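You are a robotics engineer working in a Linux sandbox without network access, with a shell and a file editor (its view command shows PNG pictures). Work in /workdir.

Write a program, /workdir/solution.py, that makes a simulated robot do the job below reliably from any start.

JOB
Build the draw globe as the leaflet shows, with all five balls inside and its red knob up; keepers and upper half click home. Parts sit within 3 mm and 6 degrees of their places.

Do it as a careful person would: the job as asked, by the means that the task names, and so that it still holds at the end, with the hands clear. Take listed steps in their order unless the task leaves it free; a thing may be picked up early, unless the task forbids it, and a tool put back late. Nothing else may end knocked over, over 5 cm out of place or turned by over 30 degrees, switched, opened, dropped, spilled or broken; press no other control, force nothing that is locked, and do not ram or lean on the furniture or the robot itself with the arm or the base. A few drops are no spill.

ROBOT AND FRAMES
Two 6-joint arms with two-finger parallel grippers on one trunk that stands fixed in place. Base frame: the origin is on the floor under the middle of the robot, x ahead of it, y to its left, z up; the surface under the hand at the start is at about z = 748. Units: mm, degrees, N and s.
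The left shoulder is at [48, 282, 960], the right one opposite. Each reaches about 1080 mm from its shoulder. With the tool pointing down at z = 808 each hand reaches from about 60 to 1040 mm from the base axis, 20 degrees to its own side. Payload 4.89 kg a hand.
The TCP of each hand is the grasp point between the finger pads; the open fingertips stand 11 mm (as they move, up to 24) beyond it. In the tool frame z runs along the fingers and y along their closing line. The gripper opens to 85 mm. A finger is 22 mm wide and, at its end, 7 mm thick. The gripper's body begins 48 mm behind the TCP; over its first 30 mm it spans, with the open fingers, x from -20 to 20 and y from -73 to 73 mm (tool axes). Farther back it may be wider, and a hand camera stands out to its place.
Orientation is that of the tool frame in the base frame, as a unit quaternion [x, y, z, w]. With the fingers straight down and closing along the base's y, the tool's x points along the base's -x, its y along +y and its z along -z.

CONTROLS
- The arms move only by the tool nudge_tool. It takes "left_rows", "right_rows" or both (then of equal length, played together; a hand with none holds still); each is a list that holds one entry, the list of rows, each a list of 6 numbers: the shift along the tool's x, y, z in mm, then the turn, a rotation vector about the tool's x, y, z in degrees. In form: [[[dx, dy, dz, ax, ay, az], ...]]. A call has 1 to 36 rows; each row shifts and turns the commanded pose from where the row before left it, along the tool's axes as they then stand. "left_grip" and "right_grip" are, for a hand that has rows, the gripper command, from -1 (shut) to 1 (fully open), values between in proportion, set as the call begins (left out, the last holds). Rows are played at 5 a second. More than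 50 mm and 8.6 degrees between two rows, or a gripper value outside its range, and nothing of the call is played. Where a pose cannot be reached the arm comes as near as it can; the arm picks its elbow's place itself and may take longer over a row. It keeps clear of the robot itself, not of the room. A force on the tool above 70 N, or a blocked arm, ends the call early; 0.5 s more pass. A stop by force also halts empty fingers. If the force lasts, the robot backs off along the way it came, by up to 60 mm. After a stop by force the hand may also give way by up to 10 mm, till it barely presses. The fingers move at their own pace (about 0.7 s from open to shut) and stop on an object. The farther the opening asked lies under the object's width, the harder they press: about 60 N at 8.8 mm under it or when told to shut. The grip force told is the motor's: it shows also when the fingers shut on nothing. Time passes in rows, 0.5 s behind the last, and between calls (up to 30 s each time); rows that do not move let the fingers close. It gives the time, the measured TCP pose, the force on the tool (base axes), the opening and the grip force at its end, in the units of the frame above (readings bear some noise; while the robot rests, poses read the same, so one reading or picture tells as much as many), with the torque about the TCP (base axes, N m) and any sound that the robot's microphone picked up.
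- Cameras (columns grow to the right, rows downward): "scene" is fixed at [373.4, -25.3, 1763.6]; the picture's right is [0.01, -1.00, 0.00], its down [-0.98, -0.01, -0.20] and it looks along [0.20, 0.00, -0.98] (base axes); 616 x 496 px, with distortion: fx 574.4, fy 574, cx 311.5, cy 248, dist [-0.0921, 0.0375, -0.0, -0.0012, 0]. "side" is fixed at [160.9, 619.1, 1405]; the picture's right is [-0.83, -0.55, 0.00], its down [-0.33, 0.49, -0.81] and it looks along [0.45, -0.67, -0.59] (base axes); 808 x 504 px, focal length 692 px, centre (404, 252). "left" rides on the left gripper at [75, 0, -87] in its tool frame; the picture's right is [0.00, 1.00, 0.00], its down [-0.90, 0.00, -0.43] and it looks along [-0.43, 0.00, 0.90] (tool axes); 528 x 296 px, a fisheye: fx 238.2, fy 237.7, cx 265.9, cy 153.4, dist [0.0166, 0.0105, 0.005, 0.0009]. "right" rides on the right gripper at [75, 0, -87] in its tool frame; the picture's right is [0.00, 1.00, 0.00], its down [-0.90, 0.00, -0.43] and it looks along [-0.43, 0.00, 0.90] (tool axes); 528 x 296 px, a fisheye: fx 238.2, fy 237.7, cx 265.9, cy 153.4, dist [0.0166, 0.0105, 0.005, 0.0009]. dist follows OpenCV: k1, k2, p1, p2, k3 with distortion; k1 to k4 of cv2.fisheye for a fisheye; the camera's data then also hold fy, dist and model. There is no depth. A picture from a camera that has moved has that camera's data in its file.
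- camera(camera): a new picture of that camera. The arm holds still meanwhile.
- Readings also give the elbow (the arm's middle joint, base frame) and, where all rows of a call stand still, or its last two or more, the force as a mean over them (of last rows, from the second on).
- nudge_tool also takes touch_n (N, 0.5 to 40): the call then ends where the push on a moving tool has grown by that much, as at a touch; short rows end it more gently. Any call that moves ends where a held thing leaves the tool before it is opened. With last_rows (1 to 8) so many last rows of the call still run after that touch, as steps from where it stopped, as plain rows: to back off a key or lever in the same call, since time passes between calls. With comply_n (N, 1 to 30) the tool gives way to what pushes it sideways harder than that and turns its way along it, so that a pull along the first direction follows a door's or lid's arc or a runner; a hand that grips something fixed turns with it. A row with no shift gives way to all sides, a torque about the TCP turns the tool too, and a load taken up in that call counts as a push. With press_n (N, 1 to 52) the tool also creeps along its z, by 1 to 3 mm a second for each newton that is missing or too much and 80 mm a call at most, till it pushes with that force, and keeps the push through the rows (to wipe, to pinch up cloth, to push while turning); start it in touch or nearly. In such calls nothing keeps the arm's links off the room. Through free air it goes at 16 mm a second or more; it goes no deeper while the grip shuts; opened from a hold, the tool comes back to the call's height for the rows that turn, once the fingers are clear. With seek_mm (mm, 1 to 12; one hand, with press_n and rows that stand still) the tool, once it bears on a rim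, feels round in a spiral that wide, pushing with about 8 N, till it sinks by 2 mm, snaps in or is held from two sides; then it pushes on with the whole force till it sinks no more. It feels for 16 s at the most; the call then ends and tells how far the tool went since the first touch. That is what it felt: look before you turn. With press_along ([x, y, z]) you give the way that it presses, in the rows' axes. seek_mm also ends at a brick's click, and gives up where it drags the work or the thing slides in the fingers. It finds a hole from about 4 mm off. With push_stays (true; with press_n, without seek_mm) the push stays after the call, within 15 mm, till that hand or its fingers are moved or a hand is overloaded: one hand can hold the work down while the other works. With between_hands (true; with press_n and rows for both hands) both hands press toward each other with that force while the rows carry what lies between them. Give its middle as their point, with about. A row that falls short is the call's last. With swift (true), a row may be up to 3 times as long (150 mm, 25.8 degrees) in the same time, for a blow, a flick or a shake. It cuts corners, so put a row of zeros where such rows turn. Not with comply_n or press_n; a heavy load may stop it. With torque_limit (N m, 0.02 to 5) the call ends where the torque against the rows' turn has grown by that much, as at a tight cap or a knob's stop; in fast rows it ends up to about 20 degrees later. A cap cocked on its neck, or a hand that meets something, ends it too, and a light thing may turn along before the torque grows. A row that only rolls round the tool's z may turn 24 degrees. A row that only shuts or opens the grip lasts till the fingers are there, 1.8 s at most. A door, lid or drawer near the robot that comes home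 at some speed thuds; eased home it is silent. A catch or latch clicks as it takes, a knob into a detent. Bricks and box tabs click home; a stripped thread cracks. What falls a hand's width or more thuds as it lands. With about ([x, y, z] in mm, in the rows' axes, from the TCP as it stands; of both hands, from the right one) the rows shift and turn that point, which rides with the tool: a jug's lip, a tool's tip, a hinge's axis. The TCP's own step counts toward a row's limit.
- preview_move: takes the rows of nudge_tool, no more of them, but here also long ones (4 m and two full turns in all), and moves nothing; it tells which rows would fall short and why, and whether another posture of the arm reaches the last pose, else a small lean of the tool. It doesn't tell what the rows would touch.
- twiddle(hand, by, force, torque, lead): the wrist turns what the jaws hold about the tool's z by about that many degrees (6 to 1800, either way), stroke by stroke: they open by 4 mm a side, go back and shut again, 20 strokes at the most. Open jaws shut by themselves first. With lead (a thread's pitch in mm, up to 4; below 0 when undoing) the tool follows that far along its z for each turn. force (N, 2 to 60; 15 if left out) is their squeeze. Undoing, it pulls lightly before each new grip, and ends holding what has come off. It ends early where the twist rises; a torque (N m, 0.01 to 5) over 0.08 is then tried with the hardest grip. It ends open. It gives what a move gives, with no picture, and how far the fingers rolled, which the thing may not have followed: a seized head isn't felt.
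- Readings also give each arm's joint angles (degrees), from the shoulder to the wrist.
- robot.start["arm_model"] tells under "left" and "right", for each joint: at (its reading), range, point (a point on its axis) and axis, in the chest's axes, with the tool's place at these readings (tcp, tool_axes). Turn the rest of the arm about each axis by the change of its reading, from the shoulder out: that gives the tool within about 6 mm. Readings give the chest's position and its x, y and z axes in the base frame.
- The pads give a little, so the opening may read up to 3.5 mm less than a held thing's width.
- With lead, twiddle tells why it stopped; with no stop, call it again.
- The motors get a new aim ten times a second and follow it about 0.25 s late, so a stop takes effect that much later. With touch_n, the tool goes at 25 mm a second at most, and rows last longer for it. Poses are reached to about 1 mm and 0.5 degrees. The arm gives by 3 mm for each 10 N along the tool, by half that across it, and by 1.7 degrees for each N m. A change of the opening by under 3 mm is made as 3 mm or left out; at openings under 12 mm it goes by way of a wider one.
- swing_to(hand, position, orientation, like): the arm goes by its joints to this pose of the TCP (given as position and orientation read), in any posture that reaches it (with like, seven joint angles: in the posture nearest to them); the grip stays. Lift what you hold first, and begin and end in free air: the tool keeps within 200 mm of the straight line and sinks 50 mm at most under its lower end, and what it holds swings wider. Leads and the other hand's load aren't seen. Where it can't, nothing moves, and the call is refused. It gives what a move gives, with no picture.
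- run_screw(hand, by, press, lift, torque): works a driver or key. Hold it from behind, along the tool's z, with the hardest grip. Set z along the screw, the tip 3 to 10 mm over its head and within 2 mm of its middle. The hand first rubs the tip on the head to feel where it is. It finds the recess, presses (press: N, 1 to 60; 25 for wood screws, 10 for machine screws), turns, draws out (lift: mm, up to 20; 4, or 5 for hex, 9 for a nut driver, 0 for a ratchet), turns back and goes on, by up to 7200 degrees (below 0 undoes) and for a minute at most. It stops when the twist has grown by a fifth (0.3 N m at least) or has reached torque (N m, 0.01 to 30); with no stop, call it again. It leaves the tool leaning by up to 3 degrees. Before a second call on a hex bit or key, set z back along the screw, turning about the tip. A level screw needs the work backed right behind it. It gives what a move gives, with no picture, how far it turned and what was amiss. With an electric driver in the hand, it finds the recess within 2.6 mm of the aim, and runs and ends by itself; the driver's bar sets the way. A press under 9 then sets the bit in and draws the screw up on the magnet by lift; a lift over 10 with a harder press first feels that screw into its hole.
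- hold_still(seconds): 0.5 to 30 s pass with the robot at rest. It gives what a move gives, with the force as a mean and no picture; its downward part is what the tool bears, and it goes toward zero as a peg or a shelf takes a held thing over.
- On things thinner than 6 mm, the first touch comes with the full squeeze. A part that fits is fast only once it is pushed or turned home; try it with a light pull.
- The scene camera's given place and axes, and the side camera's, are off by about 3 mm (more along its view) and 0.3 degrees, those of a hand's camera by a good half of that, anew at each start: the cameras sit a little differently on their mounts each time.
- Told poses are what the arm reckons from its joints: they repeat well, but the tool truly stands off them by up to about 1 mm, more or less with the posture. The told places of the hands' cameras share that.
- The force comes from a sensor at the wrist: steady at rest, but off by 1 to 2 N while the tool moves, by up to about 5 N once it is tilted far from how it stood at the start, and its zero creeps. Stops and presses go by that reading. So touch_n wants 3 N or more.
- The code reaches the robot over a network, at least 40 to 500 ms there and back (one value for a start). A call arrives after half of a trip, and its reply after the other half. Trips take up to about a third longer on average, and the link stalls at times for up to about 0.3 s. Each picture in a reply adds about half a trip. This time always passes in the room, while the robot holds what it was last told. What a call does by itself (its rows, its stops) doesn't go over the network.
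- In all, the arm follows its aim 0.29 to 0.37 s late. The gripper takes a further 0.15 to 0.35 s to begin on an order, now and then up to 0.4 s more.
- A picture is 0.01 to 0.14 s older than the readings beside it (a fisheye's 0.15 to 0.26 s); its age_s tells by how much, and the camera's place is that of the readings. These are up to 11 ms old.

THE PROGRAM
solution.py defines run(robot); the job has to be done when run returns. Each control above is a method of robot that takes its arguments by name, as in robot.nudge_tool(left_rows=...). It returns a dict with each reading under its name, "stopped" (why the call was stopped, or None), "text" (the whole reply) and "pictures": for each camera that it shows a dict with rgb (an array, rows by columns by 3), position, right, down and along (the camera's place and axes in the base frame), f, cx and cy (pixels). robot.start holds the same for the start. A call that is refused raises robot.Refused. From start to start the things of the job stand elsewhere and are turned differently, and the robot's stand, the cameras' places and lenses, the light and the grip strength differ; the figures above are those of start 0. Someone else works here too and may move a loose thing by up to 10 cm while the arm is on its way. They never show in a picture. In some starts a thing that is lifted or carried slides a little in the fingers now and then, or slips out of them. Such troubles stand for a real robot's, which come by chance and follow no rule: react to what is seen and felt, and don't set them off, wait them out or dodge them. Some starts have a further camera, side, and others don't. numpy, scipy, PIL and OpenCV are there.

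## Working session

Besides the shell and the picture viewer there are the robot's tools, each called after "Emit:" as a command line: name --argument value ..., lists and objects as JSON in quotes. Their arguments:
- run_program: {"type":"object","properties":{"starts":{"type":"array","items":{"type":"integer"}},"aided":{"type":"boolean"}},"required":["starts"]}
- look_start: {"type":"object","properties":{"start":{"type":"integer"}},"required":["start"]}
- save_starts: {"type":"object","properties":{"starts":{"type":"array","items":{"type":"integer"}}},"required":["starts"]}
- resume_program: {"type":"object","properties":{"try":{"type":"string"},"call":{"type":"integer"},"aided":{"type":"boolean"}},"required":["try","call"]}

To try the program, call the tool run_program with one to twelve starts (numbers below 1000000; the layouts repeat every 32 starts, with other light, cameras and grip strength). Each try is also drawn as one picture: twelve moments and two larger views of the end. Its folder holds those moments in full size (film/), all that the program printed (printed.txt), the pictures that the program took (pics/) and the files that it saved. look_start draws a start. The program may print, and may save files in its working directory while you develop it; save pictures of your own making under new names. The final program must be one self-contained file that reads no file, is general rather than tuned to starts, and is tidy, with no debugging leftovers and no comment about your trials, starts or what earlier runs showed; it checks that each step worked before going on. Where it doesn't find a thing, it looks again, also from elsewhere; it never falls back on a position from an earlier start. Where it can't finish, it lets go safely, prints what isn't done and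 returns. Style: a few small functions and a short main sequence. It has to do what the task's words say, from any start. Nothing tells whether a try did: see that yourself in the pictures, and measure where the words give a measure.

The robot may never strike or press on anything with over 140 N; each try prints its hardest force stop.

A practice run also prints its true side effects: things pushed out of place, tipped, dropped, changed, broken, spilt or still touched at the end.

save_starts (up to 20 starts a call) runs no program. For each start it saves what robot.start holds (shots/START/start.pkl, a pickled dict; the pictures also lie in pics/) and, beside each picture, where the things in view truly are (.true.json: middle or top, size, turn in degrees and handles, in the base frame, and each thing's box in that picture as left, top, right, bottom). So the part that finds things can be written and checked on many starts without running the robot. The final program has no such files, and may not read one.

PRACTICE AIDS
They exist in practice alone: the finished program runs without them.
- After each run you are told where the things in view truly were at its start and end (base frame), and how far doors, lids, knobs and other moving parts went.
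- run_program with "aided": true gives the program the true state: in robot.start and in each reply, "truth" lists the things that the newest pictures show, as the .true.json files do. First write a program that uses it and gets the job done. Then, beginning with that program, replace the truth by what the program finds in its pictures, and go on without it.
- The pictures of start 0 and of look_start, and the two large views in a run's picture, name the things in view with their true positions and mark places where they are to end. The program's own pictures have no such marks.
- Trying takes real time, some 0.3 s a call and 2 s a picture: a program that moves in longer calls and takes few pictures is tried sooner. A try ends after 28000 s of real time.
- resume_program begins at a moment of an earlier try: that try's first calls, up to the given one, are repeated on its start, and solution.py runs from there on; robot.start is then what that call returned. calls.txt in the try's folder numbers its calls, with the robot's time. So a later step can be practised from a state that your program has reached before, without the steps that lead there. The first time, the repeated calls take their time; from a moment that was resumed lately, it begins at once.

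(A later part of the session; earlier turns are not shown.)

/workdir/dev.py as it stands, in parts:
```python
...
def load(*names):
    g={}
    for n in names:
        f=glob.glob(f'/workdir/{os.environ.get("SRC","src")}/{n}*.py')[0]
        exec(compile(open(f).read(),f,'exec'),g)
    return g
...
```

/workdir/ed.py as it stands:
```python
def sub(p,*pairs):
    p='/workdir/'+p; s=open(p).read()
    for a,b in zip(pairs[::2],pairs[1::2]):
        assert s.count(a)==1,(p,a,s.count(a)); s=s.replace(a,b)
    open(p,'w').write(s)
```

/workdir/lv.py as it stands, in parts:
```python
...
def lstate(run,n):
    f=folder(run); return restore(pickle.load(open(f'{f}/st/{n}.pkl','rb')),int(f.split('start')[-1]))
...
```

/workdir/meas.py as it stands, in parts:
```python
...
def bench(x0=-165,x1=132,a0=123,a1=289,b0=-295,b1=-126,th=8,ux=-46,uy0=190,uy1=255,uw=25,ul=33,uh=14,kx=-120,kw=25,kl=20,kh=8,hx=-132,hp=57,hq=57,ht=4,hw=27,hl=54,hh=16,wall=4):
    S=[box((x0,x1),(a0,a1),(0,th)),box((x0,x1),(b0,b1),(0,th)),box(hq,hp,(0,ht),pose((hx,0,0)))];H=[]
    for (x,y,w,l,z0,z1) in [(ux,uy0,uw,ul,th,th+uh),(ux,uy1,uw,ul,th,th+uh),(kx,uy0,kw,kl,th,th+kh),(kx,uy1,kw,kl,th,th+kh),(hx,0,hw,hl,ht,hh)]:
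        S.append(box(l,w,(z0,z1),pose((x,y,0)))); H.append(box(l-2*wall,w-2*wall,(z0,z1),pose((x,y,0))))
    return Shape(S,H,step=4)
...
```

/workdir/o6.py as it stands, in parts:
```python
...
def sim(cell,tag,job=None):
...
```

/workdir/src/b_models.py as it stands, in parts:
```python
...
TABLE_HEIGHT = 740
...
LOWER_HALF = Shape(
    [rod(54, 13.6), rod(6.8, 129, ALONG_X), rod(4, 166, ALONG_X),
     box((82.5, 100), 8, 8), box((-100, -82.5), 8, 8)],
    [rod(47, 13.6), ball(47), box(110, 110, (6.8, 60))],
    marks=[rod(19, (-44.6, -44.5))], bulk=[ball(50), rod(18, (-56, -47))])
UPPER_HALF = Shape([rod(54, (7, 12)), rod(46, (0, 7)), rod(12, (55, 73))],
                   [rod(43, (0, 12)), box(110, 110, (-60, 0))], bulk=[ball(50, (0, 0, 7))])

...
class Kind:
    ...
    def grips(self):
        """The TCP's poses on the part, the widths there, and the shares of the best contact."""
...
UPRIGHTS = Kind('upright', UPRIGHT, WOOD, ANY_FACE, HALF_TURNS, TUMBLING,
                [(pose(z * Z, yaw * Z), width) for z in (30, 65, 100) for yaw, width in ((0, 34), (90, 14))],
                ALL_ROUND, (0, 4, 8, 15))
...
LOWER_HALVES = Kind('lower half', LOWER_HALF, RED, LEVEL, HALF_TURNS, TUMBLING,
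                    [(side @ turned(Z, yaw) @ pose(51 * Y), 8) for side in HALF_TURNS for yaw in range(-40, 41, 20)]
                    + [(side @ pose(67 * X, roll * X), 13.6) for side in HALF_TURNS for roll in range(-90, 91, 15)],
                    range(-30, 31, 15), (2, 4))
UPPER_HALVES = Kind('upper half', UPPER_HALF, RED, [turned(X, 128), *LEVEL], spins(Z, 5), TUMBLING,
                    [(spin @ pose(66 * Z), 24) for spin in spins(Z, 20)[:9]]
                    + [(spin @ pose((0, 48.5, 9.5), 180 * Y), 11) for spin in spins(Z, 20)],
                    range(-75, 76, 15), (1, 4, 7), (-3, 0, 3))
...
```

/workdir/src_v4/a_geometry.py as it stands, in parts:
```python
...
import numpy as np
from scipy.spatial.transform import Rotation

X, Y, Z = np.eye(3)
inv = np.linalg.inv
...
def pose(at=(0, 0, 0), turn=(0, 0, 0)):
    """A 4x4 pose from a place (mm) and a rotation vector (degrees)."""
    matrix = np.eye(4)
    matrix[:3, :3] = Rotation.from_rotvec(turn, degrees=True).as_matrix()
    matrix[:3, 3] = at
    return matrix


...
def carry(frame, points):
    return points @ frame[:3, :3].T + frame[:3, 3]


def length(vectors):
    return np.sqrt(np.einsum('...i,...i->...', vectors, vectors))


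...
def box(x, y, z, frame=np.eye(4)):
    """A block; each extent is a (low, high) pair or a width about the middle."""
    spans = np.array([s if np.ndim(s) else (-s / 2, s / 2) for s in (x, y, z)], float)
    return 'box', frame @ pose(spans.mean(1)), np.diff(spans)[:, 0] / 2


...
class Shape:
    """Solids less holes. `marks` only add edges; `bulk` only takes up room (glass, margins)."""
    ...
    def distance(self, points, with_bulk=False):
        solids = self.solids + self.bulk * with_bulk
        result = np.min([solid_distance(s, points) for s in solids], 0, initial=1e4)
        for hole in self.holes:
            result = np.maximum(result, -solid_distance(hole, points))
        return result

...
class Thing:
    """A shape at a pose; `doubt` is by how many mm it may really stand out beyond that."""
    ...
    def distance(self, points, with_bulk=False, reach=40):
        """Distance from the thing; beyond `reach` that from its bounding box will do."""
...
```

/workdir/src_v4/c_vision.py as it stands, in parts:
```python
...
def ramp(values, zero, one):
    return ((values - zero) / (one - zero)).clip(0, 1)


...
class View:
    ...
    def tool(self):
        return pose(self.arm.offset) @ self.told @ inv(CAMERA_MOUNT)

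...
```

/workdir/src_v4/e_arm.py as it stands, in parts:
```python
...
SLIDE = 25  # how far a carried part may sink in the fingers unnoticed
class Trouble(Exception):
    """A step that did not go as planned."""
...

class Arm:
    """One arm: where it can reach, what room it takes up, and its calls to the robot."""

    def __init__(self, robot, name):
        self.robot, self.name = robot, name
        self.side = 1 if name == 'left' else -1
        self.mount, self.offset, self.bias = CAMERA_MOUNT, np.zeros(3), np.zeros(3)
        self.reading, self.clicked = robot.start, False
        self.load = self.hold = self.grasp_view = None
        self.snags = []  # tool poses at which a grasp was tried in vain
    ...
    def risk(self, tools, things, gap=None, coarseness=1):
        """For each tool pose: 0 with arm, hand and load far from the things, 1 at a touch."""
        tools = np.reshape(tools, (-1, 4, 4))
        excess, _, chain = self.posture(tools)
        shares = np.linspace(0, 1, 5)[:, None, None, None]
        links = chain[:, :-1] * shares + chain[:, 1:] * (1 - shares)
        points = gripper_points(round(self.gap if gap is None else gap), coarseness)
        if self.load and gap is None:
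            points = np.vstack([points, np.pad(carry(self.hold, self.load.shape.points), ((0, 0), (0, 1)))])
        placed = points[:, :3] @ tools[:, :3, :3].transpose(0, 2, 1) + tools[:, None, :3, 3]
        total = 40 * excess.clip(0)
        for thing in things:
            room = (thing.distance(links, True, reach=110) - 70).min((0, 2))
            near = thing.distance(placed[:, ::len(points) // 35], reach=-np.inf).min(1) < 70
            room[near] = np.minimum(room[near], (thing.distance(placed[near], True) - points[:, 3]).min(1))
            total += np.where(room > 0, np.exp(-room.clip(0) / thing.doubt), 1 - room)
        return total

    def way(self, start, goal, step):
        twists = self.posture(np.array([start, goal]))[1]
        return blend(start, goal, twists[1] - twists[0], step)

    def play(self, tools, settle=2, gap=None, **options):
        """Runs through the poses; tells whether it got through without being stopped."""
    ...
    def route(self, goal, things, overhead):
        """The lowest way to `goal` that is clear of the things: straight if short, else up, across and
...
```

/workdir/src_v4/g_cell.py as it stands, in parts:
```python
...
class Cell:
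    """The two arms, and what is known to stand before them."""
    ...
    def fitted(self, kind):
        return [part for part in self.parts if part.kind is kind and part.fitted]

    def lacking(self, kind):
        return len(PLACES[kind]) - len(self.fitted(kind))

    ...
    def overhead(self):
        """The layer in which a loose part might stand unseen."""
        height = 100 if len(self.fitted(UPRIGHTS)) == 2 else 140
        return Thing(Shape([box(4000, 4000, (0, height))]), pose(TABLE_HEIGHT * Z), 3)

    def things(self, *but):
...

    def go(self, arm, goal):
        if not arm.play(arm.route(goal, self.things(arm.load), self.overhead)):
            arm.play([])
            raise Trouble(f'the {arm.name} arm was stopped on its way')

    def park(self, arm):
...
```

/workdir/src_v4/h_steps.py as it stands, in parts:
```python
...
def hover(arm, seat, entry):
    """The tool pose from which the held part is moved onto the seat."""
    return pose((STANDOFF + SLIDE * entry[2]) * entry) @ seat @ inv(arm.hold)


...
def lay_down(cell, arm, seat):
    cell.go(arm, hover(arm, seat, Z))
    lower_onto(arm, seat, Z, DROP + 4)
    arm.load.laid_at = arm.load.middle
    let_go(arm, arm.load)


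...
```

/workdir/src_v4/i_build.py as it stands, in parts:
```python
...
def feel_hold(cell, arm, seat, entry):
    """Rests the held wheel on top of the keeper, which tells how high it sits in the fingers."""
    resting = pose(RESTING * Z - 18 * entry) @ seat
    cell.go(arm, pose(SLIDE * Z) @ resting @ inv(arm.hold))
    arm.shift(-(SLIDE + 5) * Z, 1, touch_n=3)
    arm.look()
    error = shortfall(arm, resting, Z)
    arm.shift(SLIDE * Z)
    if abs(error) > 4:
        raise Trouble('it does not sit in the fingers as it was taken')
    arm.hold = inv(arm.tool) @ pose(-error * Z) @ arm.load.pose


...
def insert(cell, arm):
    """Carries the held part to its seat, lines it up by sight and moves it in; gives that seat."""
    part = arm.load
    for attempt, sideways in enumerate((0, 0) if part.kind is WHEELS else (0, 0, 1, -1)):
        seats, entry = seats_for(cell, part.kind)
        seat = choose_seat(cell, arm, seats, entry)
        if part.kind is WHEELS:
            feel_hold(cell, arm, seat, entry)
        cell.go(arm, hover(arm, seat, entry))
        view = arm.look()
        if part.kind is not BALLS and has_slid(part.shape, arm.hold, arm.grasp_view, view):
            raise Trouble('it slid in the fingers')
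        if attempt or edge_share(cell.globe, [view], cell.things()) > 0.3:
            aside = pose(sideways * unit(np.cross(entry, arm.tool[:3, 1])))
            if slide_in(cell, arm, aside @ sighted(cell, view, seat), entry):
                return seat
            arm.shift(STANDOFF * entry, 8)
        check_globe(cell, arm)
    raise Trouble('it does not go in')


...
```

```bash
cd /workdir; python - <<'E'
from ed import sub
sub('src/a_geometry.py',"from scipy.spatial.transform import Rotation\n",
"from scipy.sparse import csgraph, csr_array\nfrom scipy.spatial import KDTree\nfrom scipy.spatial.transform import Rotation\n")
sub('src/e_arm.py',
"""            points = np.vstack([points, np.pad(carry(self.hold, self.load.shape.points), ((0, 0), (0, 1)))])
""","""            load = carry(self.hold, self.load.shape.points[::coarseness])
            points = np.vstack([points, np.pad(load, ((0, 0), (0, 1)))])
""",
"""class Arm:
""",'''def cheapest_path(spots, costs, reach):
    """The spots, from the first to the second by steps within `reach`, over which the costs sum to least."""
    one, other = KDTree(spots).query_pairs(reach, output_type='ndarray').T
    steps = length(spots[one] - spots[other]) * (costs[one] + costs[other]) + 1e-6
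    _, onward = csgraph.dijkstra(csr_array((steps, (one, other)), (len(spots),) * 2), False, 1, True)
    path = [0]
    while path[-1] > 1 or len(path) == 1:
        path.append(onward[path[-1]])
    return path


def layer(height, doubt):
    """The room over the table in which something might stand unseen."""
    return Thing(Shape([box(4000, 4000, (0, height))]), pose(TABLE_HEIGHT * Z), doubt)


class Arm:
''')
sub('src/g_cell.py',
"""        \"\"\"The layer in which a loose part might stand unseen.\"\"\"
        height = 100 if len(self.fitted(UPRIGHTS)) == 2 else 140
        return Thing(Shape([box(4000, 4000, (0, height))]), pose(TABLE_HEIGHT * Z), 3)
""","""        return layer(140 if self.lacking(UPRIGHTS) else 100, 3)
""",
"""    def go(self, arm, goal):
        if not arm.play(arm.route(goal, self.things(arm.load), self.overhead)):
            arm.play([])
            raise Trouble(f'the {arm.name} arm was stopped on its way')
""",'''    def go(self, arm, goal, way=None):
        if not arm.play(way or arm.route(goal, self.things(arm.load), self.overhead)):
            arm.play([])
            raise Trouble(f'the {arm.name} arm was stopped on its way')

    def fall_hazard(self, points):
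        """How bad a fall from these points would be: the worse the higher, over anything that a part would
        bounce off, and near the table's edge."""
        beneath = distance(self.things(*(arm.load for arm in self.arms)), points * (1, 1, 0) + (TABLE_HEIGHT + 50) * Z)
        edge = ramp(carry(inv(self.table.pose), points)[:, 0], -110, -200)
        return (points[:, 2] - TABLE_HEIGHT).clip(10) * (1 + 3 * ramp(beneath, 35, 10) + 2 * edge)

    def bring(self, arm, goal):
        """Carries the held part low and round the taller things, if there is a clear way so."""
        things, ends = self.things(arm.load), np.array([arm.tool[:3, 3], goal[:3, 3]])
        spots = np.vstack([ends, ends[0] + 25 * np.mgrid[-28:29, -28:29, -4:11].reshape(3, -1).T])
        apart = length(spots[:, None, :2] - ends[:, :2]) + 1
        near = (apart.sum(1) < apart[0].sum() + 200) & (np.abs(spots[:, 2] - ends[:, 2].max() + 60) < 120)
        near[:2] = True
        turns = np.array([arm.tool, *arm.way(arm.tool, goal, 5)])
        tools = turns[np.rint((apart[near, 0] / apart[near].sum(1)) * (len(turns) - 1)).astype(int)]
        tools[:, :3, 3], tools[:2] = spots[near], (arm.tool, goal)
        wary = [Thing(thing.shape, thing.pose, 5) for thing in things] + [layer(20, 4)]
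        costs = self.fall_hazard(carry(inv(arm.tool), arm.load.middle) @ tools[:, :3, :3].transpose(0, 2, 1) + spots[near])
        corners = tools[cheapest_path(spots[near], costs * (1 + 100 * arm.risk(tools, wary, coarseness=5)), 44)]
        legs = list(zip(corners, corners[1:]))
        risks = arm.risk([arm.tool, *(tool for leg in legs for tool in arm.way(*leg, 9))], things)
        clear = risks.max() < 0.05 + 1.2 * risks[[0, -1]].max()
        self.go(arm, goal, clear and [tool for leg in legs for tool in arm.way(*leg, 26)])
''')
sub('src/h_steps.py',"    cell.go(arm, hover(arm, seat, Z))\n","    cell.bring(arm, hover(arm, seat, Z))\n")
sub('src/i_build.py',"    cell.go(arm, pose(SLIDE * Z) @ resting @ inv(arm.hold))\n","    cell.bring(arm, pose(SLIDE * Z) @ resting @ inv(arm.hold))\n",
"        cell.go(arm, hover(arm, seat, entry))\n","        cell.bring(arm, hover(arm, seat, entry))\n")
E
cat > o10.py <<'E'
"""o10.py STATE... : dry run that reports and draws each carry, low way against the old route"""
from o6 import *
R=[]
_go,_bring=Cell.go,Cell.bring
def bring(cell,arm,goal):
    cell.t0=time.process_time(); cell.inb=True; _bring(cell,arm,goal); cell.inb=False
def go(cell,arm,goal,way=None):
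    if getattr(cell,'inb',0):
        dt=time.process_time()-cell.t0
        try: old=arm.route(goal,cell.things(arm.load),cell.overhead)
        except Exception: old=[goal]
        m=carry(inv(arm.tool),arm.load.middle); P=[np.array([carry(t,m) for t in [arm.tool,*w]]) for w in (old,way or old)]
        H=[cell.fall_hazard(p[1:]).sum() for p in P]; B=[carry(inv(cell.bench.pose),p) for p in P]
        R.append((arm.load.kind.name,bool(way),dt,len(old),len(way or old),*H,B[0][:,2].mean(),B[1][:,2].mean(),length(P[0][0]-P[0][-1])))
        if os.environ.get('D'):
            im=np.full((400,900,3),255,np.uint8); G=np.moveaxis(np.mgrid[-230:170,-450:450],0,-1)[::2,::2]
            for z,c in (4,230),(20,190),(45,130),(100,80):
                d=distance(cell.things(arm.load),carry(cell.bench.pose,np.insert(G,2,z,-1).astype(float)),True)<0; im[cv2.resize(d.astype(np.uint8),(900,400))>0]=c
            for b,c in zip(B,((0,0,255),(0,150,0))):
                for k,p in enumerate(b):
                    q=(int(p[1]+450),int(p[0]+230)); cv2.circle(im,q,3,c,-1)
                    if k%4==0: cv2.putText(im,f'{p[2]:.0f}',(q[0]+4,q[1]-4 if c[2] else q[1]+16),0,.5,c,1)
            IM.append(cv2.putText(im,arm.load.kind.name,(10,25),0,.8,(255,0,0),2))
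    _go(cell,arm,goal,way)
Cell.go,Cell.bring=go,bring; IM=[]
for a in sys.argv[1:]: sim(lstate(*a.split(':')),a)
for k in dict.fromkeys(r[0] for r in R):
    A=np.array([r[1:] for r in R if r[0]==k and r[-1]>90],float)
    print(f'{k:11} n {len(A)} clear {A[:,0].mean():.2f} cpu {A[:,1].mean():.1f}/{A[:,1].max():.1f} rows {A[:,2].mean():.0f}->{A[:,3].mean():.0f} hazard {A[:,4].mean():.0f}->{A[:,5].mean():.0f} height {A[:,6].mean():.0f}->{A[:,7].mean():.0f}')
if IM:
    IM=[im for im,r in zip(IM,R) if r[-1]>90][:12]; IM+=[IM[0]*0]*(12-len(IM))
    cv2.imwrite('v/a.png',cv2.resize(np.vstack([np.hstack(IM[i:i+2]) for i in range(0,12,2)]),None,fx=.62,fy=.62,interpolation=cv2.INTER_AREA))
E
./build.sh; export OMP_NUM_THREADS=1; D=1 python o10.py 022_start66:40
```

```text
1871 solution.py
022_start66:40 done 3217 139 45s
upright     n 2 clear 1.00 cpu 0.2/0.3 rows 19->14 hazard 4822->2480 height 137->117
lower half  n 1 clear 1.00 cpu 0.3/0.3 rows 21->15 hazard 6684->2772 height 179->136
keeper      n 2 clear 1.00 cpu 0.2/0.2 rows 30->29 hazard 9868->6050 height 138->110
hand wheel  n 1 clear 1.00 cpu 0.3/0.3 rows 32->31 hazard 14294->6607 height 185->127
ball        n 5 clear 1.00 cpu 0.3/0.4 rows 22->21 hazard 5959->3870 height 146->122
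upper half  n 1 clear 1.00 cpu 0.3/0.3 rows 21->20 hazard 6030->4170 height 160->145
```

View /workdir/v/a.png

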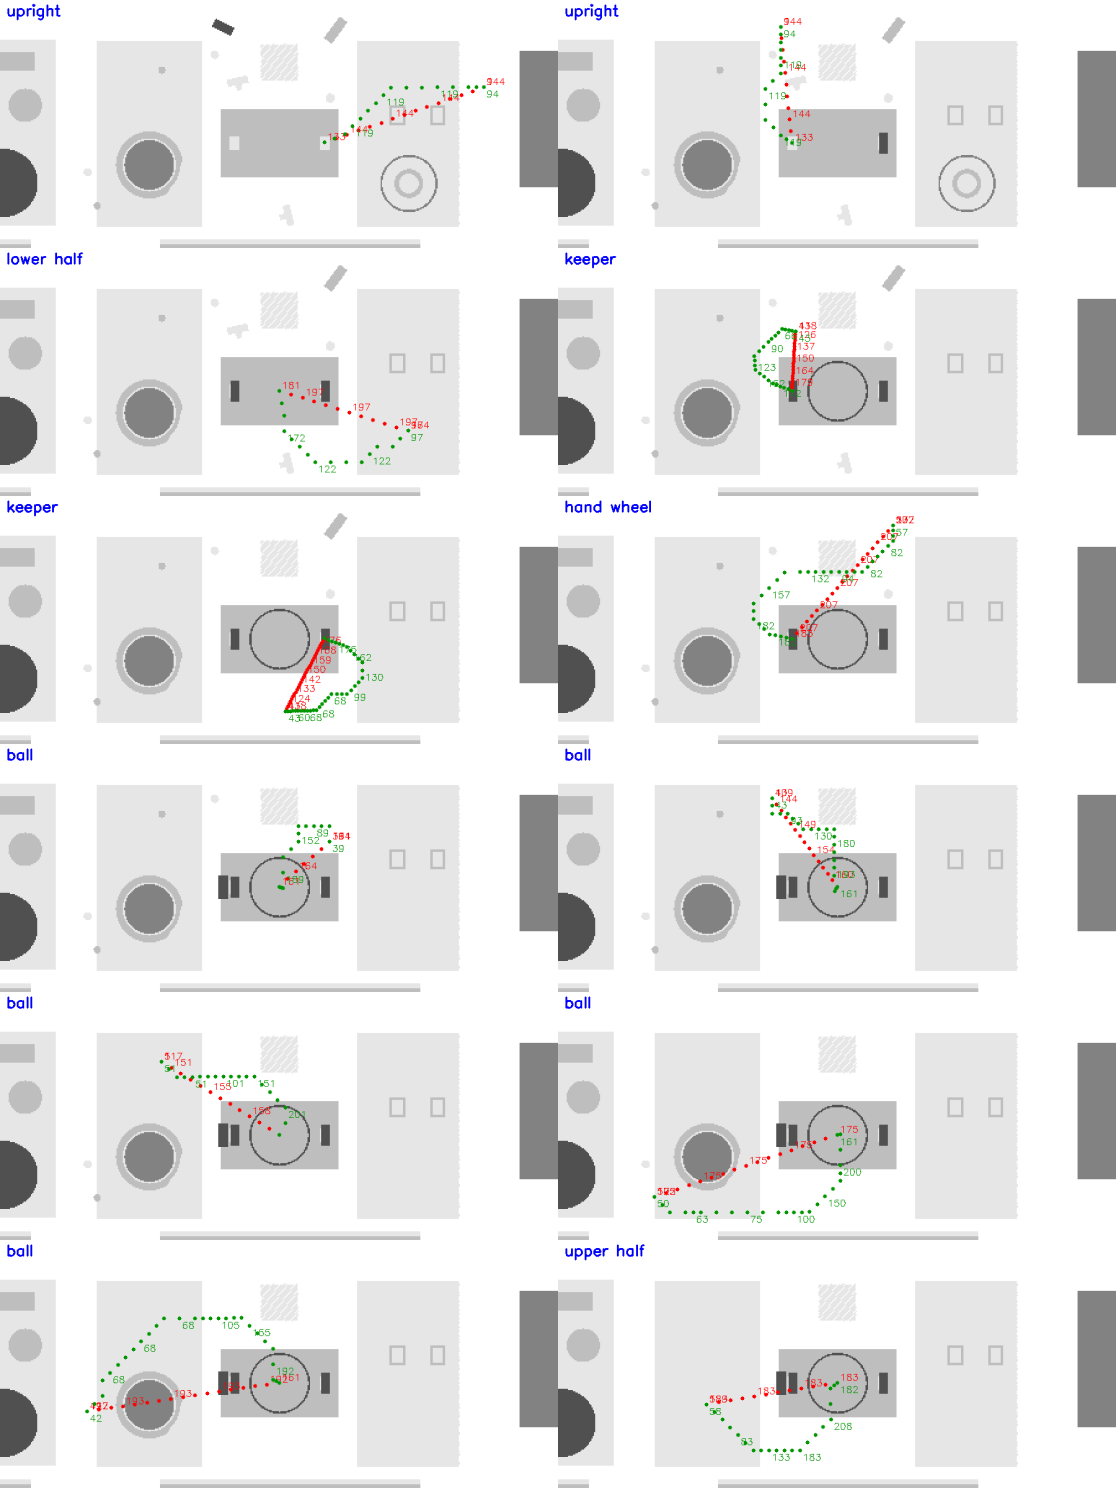

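```bash
cd /workdir; python - <<'E'
from lv import *
print('before',LOWER_HALF.distance(np.array([[0,0,51.],[0,30,45],[0,50,41]]),True))
from ed import sub
sub('src/b_models.py',"box(110, 110, (6.8, 60))","box(240, 240, (6.8, 120))","box(110, 110, (-60, 0))","box(240, 240, (-120, 0))")
E
./build.sh; python - <<'E'
from lv import *
print('after',LOWER_HALF.distance(np.array([[0,0,51.],[0,30,45],[0,50,41]]),True),len(LOWER_HALF.creases),len(UPPER_HALF.creases),len(LOWER_HALF.points),len(UPPER_HALF.points))
import importlib.util as u; s=u.spec_from_file_location('o','final_v4.py'); m=u.module_from_spec(s); s.loader.exec_module(m)
print('v4',len(m.LOWER_HALF.creases),len(m.UPPER_HALF.creases),len(m.LOWER_HALF.points),len(m.UPPER_HALF.points),[len(k.grips[0]) for k in (m.LOWER_HALVES,m.UPPER_HALVES,LOWER_HALVES,UPPER_HALVES)])
E
export OMP_NUM_THREADS=1; ./par.sh o10.py 022_start66:40 021_start48:40 019_start0:40 019_start1:40
```

```text
before [ 9.   15.   14.66]
1871 solution.py
after [44.2 38.2 34.2] 620 656 300 661
v4 620 656 300 661 [464, 1746, 464, 1746]
022_start66:40 done 3221 139 41s
019_start0:40 done 3246 139 27s
upright     n 4 clear 1.00 cpu 0.3/0.3 rows 20->19 hazard 4865->3034 height 134->118
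lower half  n 2 clear 1.00 cpu 0.3/0.3 rows 18->15 hazard 5117->3396 height 164->146
keeper      n 4 clear 1.00 cpu 0.2/0.3 rows 28->28 hazard 9144->6413 height 140->118
hand wheel  n 2 clear 1.00 cpu 0.3/0.4 rows 33->30 hazard 13638->6009 height 186->120
ball        n 10 clear 1.00 cpu 0.3/0.4 rows 20->18 hazard 4837->2903 height 137->113
upper half  n 2 clear 1.00 cpu 0.3/0.3 rows 20->17 hazard 4814->3147 height 151->132
021_start48:40   stopover keeper
021_start48:40   stopover keeper
021_start48:40 done 3497 149 48s
019_start1:40   stopover keeper
019_start1:40 done 3382 144 31s
upright     n 4 clear 1.00 cpu 0.3/0.6 rows 28->22 hazard 7381->3467 height 150->112
lower half  n 2 clear 1.00 cpu 0.3/0.3 rows 22->16 hazard 7514->3234 height 188->145
keeper      n 7 clear 1.00 cpu 0.3/0.4 rows 25->22 hazard 5635->3201 height 131->91
hand wheel  n 2 clear 1.00 cpu 0.3/0.3 rows 22->16 hazard 9544->3328 height 175->118
ball        n 10 clear 1.00 cpu 0.3/0.4 rows 21->17 hazard 5701->2878 height 141->114
upper half  n 2 clear 1.00 cpu 0.3/0.3 rows 23->21 hazard 6505->3727 height 162->128
```

```bash
cd /workdir && ls && wc -l src/* solution.py final_v4.py && cat build.sh && diff -r src src_v4 | head -300
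```

```text
__pycache__
bs.py
bsum.py
build.sh
cl.py
common.py
crop.py
dev.py
ed.py
ends.py
exp
final_v1.py
final_v2.py
final_v3.py
final_v4.py
fs.py
fu.py
fw.py
fw2.py
fz.py
layouts.txt
lf1.py
lf2.py
lv.py
meas.py
mock.py
mont.py
o1.py
o10.py
o2.py
o3.py
o4.py
o5.py
o6.py
o7.py
o8.py
o9.py
p1.py
p2.py
p3.py
p4.py
p5.py
par.sh
pb.py
pics
q1.py
q2.py
q3.py
q4.py
q5.py
q6.py
q7.py
q8.py
q9.py
r1.py
r10.py
r11.py
r12.py
r13.py
r2.py
r3.py
r4.py
r5.py
r6.py
r7.py
r8.py
r9.py
resume.txt
rl.py
rl2.py
runs
shots
sl.sh
sm.sh
solution.py
sp.py
sq.py
src
src_a
src_b
src_bak5
src_bak6
src_bak7
src_bak8
src_v2
src_v3
src_v4
start0
sv.py
t1.py
t10.py
t2.py
t3.py
t4.py
t5.py
t6.py
t7.py
t8.py
t9.py
tr.py
tw.py
tw2.py
tw3.py
v
   196 src/a_geometry.py
   206 src/b_models.py
   271 src/c_vision.py
    99 src/d_find.py
   205 src/e_arm.py
    77 src/f_plan.py
   300 src/g_cell.py
   231 src/h_steps.py
   286 src/i_build.py
  1871 solution.py
  1829 final_v4.py
  5571 total
#!/bin/sh
# usage: build.sh [snippet ...]   (snippets from exp/ are appended)
cd /workdir
cat src/*.py > solution.py
for f in "$@"; do cat exp/$f.py >> solution.py; done
python -c "import ast;ast.parse(open('/workdir/solution.py').read())" && wc -l solution.py
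diff -r src/a_geometry.py src_v4/a_geometry.py
10,11d9
< from scipy.sparse import csgraph, csr_array
< from scipy.spatial import KDTree
diff -r src/b_models.py src_v4/b_models.py
95c95
<     [rod(47, 13.6), ball(47), box(240, 240, (6.8, 120))],
---
>     [rod(47, 13.6), ball(47), box(110, 110, (6.8, 60))],
98c98
<                    [rod(43, (0, 12)), box(240, 240, (-120, 0))], bulk=[ball(50, (0, 0, 7))])
---
>                    [rod(43, (0, 12)), box(110, 110, (-60, 0))], bulk=[ball(50, (0, 0, 7))])
diff -r src/e_arm.py src_v4/e_arm.py
27,42d26
< def cheapest_path(spots, costs, reach):
<     """The spots, from the first to the second by steps within `reach`, over which the costs sum to least."""
<     one, other = KDTree(spots).query_pairs(reach, output_type='ndarray').T
<     steps = length(spots[one] - spots[other]) * (costs[one] + costs[other]) + 1e-6
<     _, onward = csgraph.dijkstra(csr_array((steps, (one, other)), (len(spots),) * 2), False, 1, True)
<     path = [0]
<     while path[-1] > 1 or len(path) == 1:
<         path.append(onward[path[-1]])
<     return path
< 
< 
< def layer(height, doubt):
<     """The room over the table in which something might stand unseen."""
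<     return Thing(Shape([box(4000, 4000, (0, height))]), pose(TABLE_HEIGHT * Z), doubt)
< 
< 
130,131c114
<             load = carry(self.hold, self.load.shape.points[::coarseness])
<             points = np.vstack([points, np.pad(load, ((0, 0), (0, 1)))])
---
>             points = np.vstack([points, np.pad(carry(self.hold, self.load.shape.points), ((0, 0), (0, 1)))])
diff -r src/g_cell.py src_v4/g_cell.py
67c67,69
<         return layer(140 if self.lacking(UPRIGHTS) else 100, 3)
---
>         """The layer in which a loose part might stand unseen."""
>         height = 100 if len(self.fitted(UPRIGHTS)) == 2 else 140
>         return Thing(Shape([box(4000, 4000, (0, height))]), pose(TABLE_HEIGHT * Z), 3)
77,78c79,80
<     def go(self, arm, goal, way=None):
<         if not arm.play(way or arm.route(goal, self.things(arm.load), self.overhead)):
---
>     def go(self, arm, goal):
>         if not arm.play(arm.route(goal, self.things(arm.load), self.overhead)):
81,105d82
< 
<     def fall_hazard(self, points):
<         """How bad a fall from these points would be: the worse the higher, over anything that a part would
<         bounce off, and near the table's edge."""
<         beneath = distance(self.things(*(arm.load for arm in self.arms)), points * (1, 1, 0) + (TABLE_HEIGHT + 50) * Z)
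<         edge = ramp(carry(inv(self.table.pose), points)[:, 0], -110, -200)
<         return (points[:, 2] - TABLE_HEIGHT).clip(10) * (1 + 3 * ramp(beneath, 35, 10) + 2 * edge)
< 
<     def bring(self, arm, goal):
<         """Carries the held part low and round the taller things, if there is a clear way so."""
<         things, ends = self.things(arm.load), np.array([arm.tool[:3, 3], goal[:3, 3]])
<         spots = np.vstack([ends, ends[0] + 25 * np.mgrid[-28:29, -28:29, -4:11].reshape(3, -1).T])
<         apart = length(spots[:, None, :2] - ends[:, :2]) + 1
<         near = (apart.sum(1) < apart[0].sum() + 200) & (np.abs(spots[:, 2] - ends[:, 2].max() + 60) < 120)
<         near[:2] = True
<         turns = np.array([arm.tool, *arm.way(arm.tool, goal, 5)])
<         tools = turns[np.rint((apart[near, 0] / apart[near].sum(1)) * (len(turns) - 1)).astype(int)]
<         tools[:, :3, 3], tools[:2] = spots[near], (arm.tool, goal)
<         wary = [Thing(thing.shape, thing.pose, 5) for thing in things] + [layer(20, 4)]
<         costs = self.fall_hazard(carry(inv(arm.tool), arm.load.middle) @ tools[:, :3, :3].transpose(0, 2, 1) + spots[near])
<         corners = tools[cheapest_path(spots[near], costs * (1 + 100 * arm.risk(tools, wary, coarseness=5)), 44)]
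<         legs = list(zip(corners, corners[1:]))
<         risks = arm.risk([arm.tool, *(tool for leg in legs for tool in arm.way(*leg, 9))], things)
<         clear = risks.max() < 0.05 + 1.2 * risks[[0, -1]].max()
<         self.go(arm, goal, clear and [tool for leg in legs for tool in arm.way(*leg, 26)])
diff -r src/h_steps.py src_v4/h_steps.py
149c149
<     cell.bring(arm, hover(arm, seat, Z))
---
>     cell.go(arm, hover(arm, seat, Z))
diff -r src/i_build.py src_v4/i_build.py
41c41
<     cell.bring(arm, pose(SLIDE * Z) @ resting @ inv(arm.hold))
---
>     cell.go(arm, pose(SLIDE * Z) @ resting @ inv(arm.hold))
83c83
<         cell.bring(arm, hover(arm, seat, entry))
---
>         cell.go(arm, hover(arm, seat, entry))
```

```bash
cd /workdir; cat o10.py; cat par.sh; cat sm.sh; nproc
```

```text
"""o10.py STATE... : dry run that reports and draws each carry, low way against the old route"""
from o6 import *
R=[]
_go,_bring=Cell.go,Cell.bring
def bring(cell,arm,goal):
    cell.t0=time.process_time(); cell.inb=True; _bring(cell,arm,goal); cell.inb=False
def go(cell,arm,goal,way=None):
    if getattr(cell,'inb',0):
        dt=time.process_time()-cell.t0
        try: old=arm.route(goal,cell.things(arm.load),cell.overhead)
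        except Exception: old=[goal]
        m=carry(inv(arm.tool),arm.load.middle); P=[np.array([carry(t,m) for t in [arm.tool,*w]]) for w in (old,way or old)]
        H=[cell.fall_hazard(p[1:]).sum() for p in P]; B=[carry(inv(cell.bench.pose),p) for p in P]
        R.append((arm.load.kind.name,bool(way),dt,len(old),len(way or old),*H,B[0][:,2].mean(),B[1][:,2].mean(),length(P[0][0]-P[0][-1])))
        if os.environ.get('D'):
            im=np.full((400,900,3),255,np.uint8); G=np.moveaxis(np.mgrid[-230:170,-450:450],0,-1)[::2,::2]
            for z,c in (4,230),(20,190),(45,130),(100,80):
                d=distance(cell.things(arm.load),carry(cell.bench.pose,np.insert(G,2,z,-1).astype(float)),True)<0; im[cv2.resize(d.astype(np.uint8),(900,400))>0]=c
            for b,c in zip(B,((0,0,255),(0,150,0))):
                for k,p in enumerate(b):
                    q=(int(p[1]+450),int(p[0]+230)); cv2.circle(im,q,3,c,-1)
                    if k%4==0: cv2.putText(im,f'{p[2]:.0f}',(q[0]+4,q[1]-4 if c[2] else q[1]+16),0,.5,c,1)
            IM.append(cv2.putText(im,arm.load.kind.name,(10,25),0,.8,(255,0,0),2))
    _go(cell,arm,goal,way)
Cell.go,Cell.bring=go,bring; IM=[]
for a in sys.argv[1:]: sim(lstate(*a.split(':')),a)
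for k in dict.fromkeys(r[0] for r in R):
    A=np.array([r[1:] for r in R if r[0]==k and r[-1]>90],float)
    print(f'{k:11} n {len(A)} clear {A[:,0].mean():.2f} cpu {A[:,1].mean():.1f}/{A[:,1].max():.1f} rows {A[:,2].mean():.0f}->{A[:,3].mean():.0f} hazard {A[:,4].mean():.0f}->{A[:,5].mean():.0f} height {A[:,6].mean():.0f}->{A[:,7].mean():.0f}')
if IM:
    IM=[im for im,r in zip(IM,R) if r[-1]>90][:12]; IM+=[IM[0]*0]*(12-len(IM))
    cv2.imwrite('v/a.png',cv2.resize(np.vstack([np.hstack(IM[i:i+2]) for i in range(0,12,2)]),None,fx=.62,fy=.62,interpolation=cv2.INTER_AREA))
#!/bin/bash
# par.sh script args... : splits args over two processes
s=$1; shift; a=(); b=(); i=0
for x in "$@"; do if (( i++ % 2 )); then b+=($x); else a+=($x); fi; done
export OMP_NUM_THREADS=1 OPENBLAS_NUM_THREADS=1
python $s ${a[@]} > /tmp/par_a.txt 2>&1 &
python $s ${b[@]} > /tmp/par_b.txt 2>&1
wait; cat /tmp/par_a.txt /tmp/par_b.txt
#!/bin/bash
# sm.sh RUNPREFIX : one line of events and the final misfits per start
for d in /workdir/runs/$1*; do echo "${d##*start}: $(grep -E 'TROUBLE|NOT IN|== lead|  roll|cheaper|Error' $d/log.txt | sed -E 's/ [0-9]+s\]/]/; s/ in \[.*//; s/ +/ /g; s/!! TROUBLE //; s/np.float64//' | cut -c1-60 | uniq -f1 | tr '\n' ';') $(grep END $d/log.txt | sed 's/.*END//')"; done
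2
```

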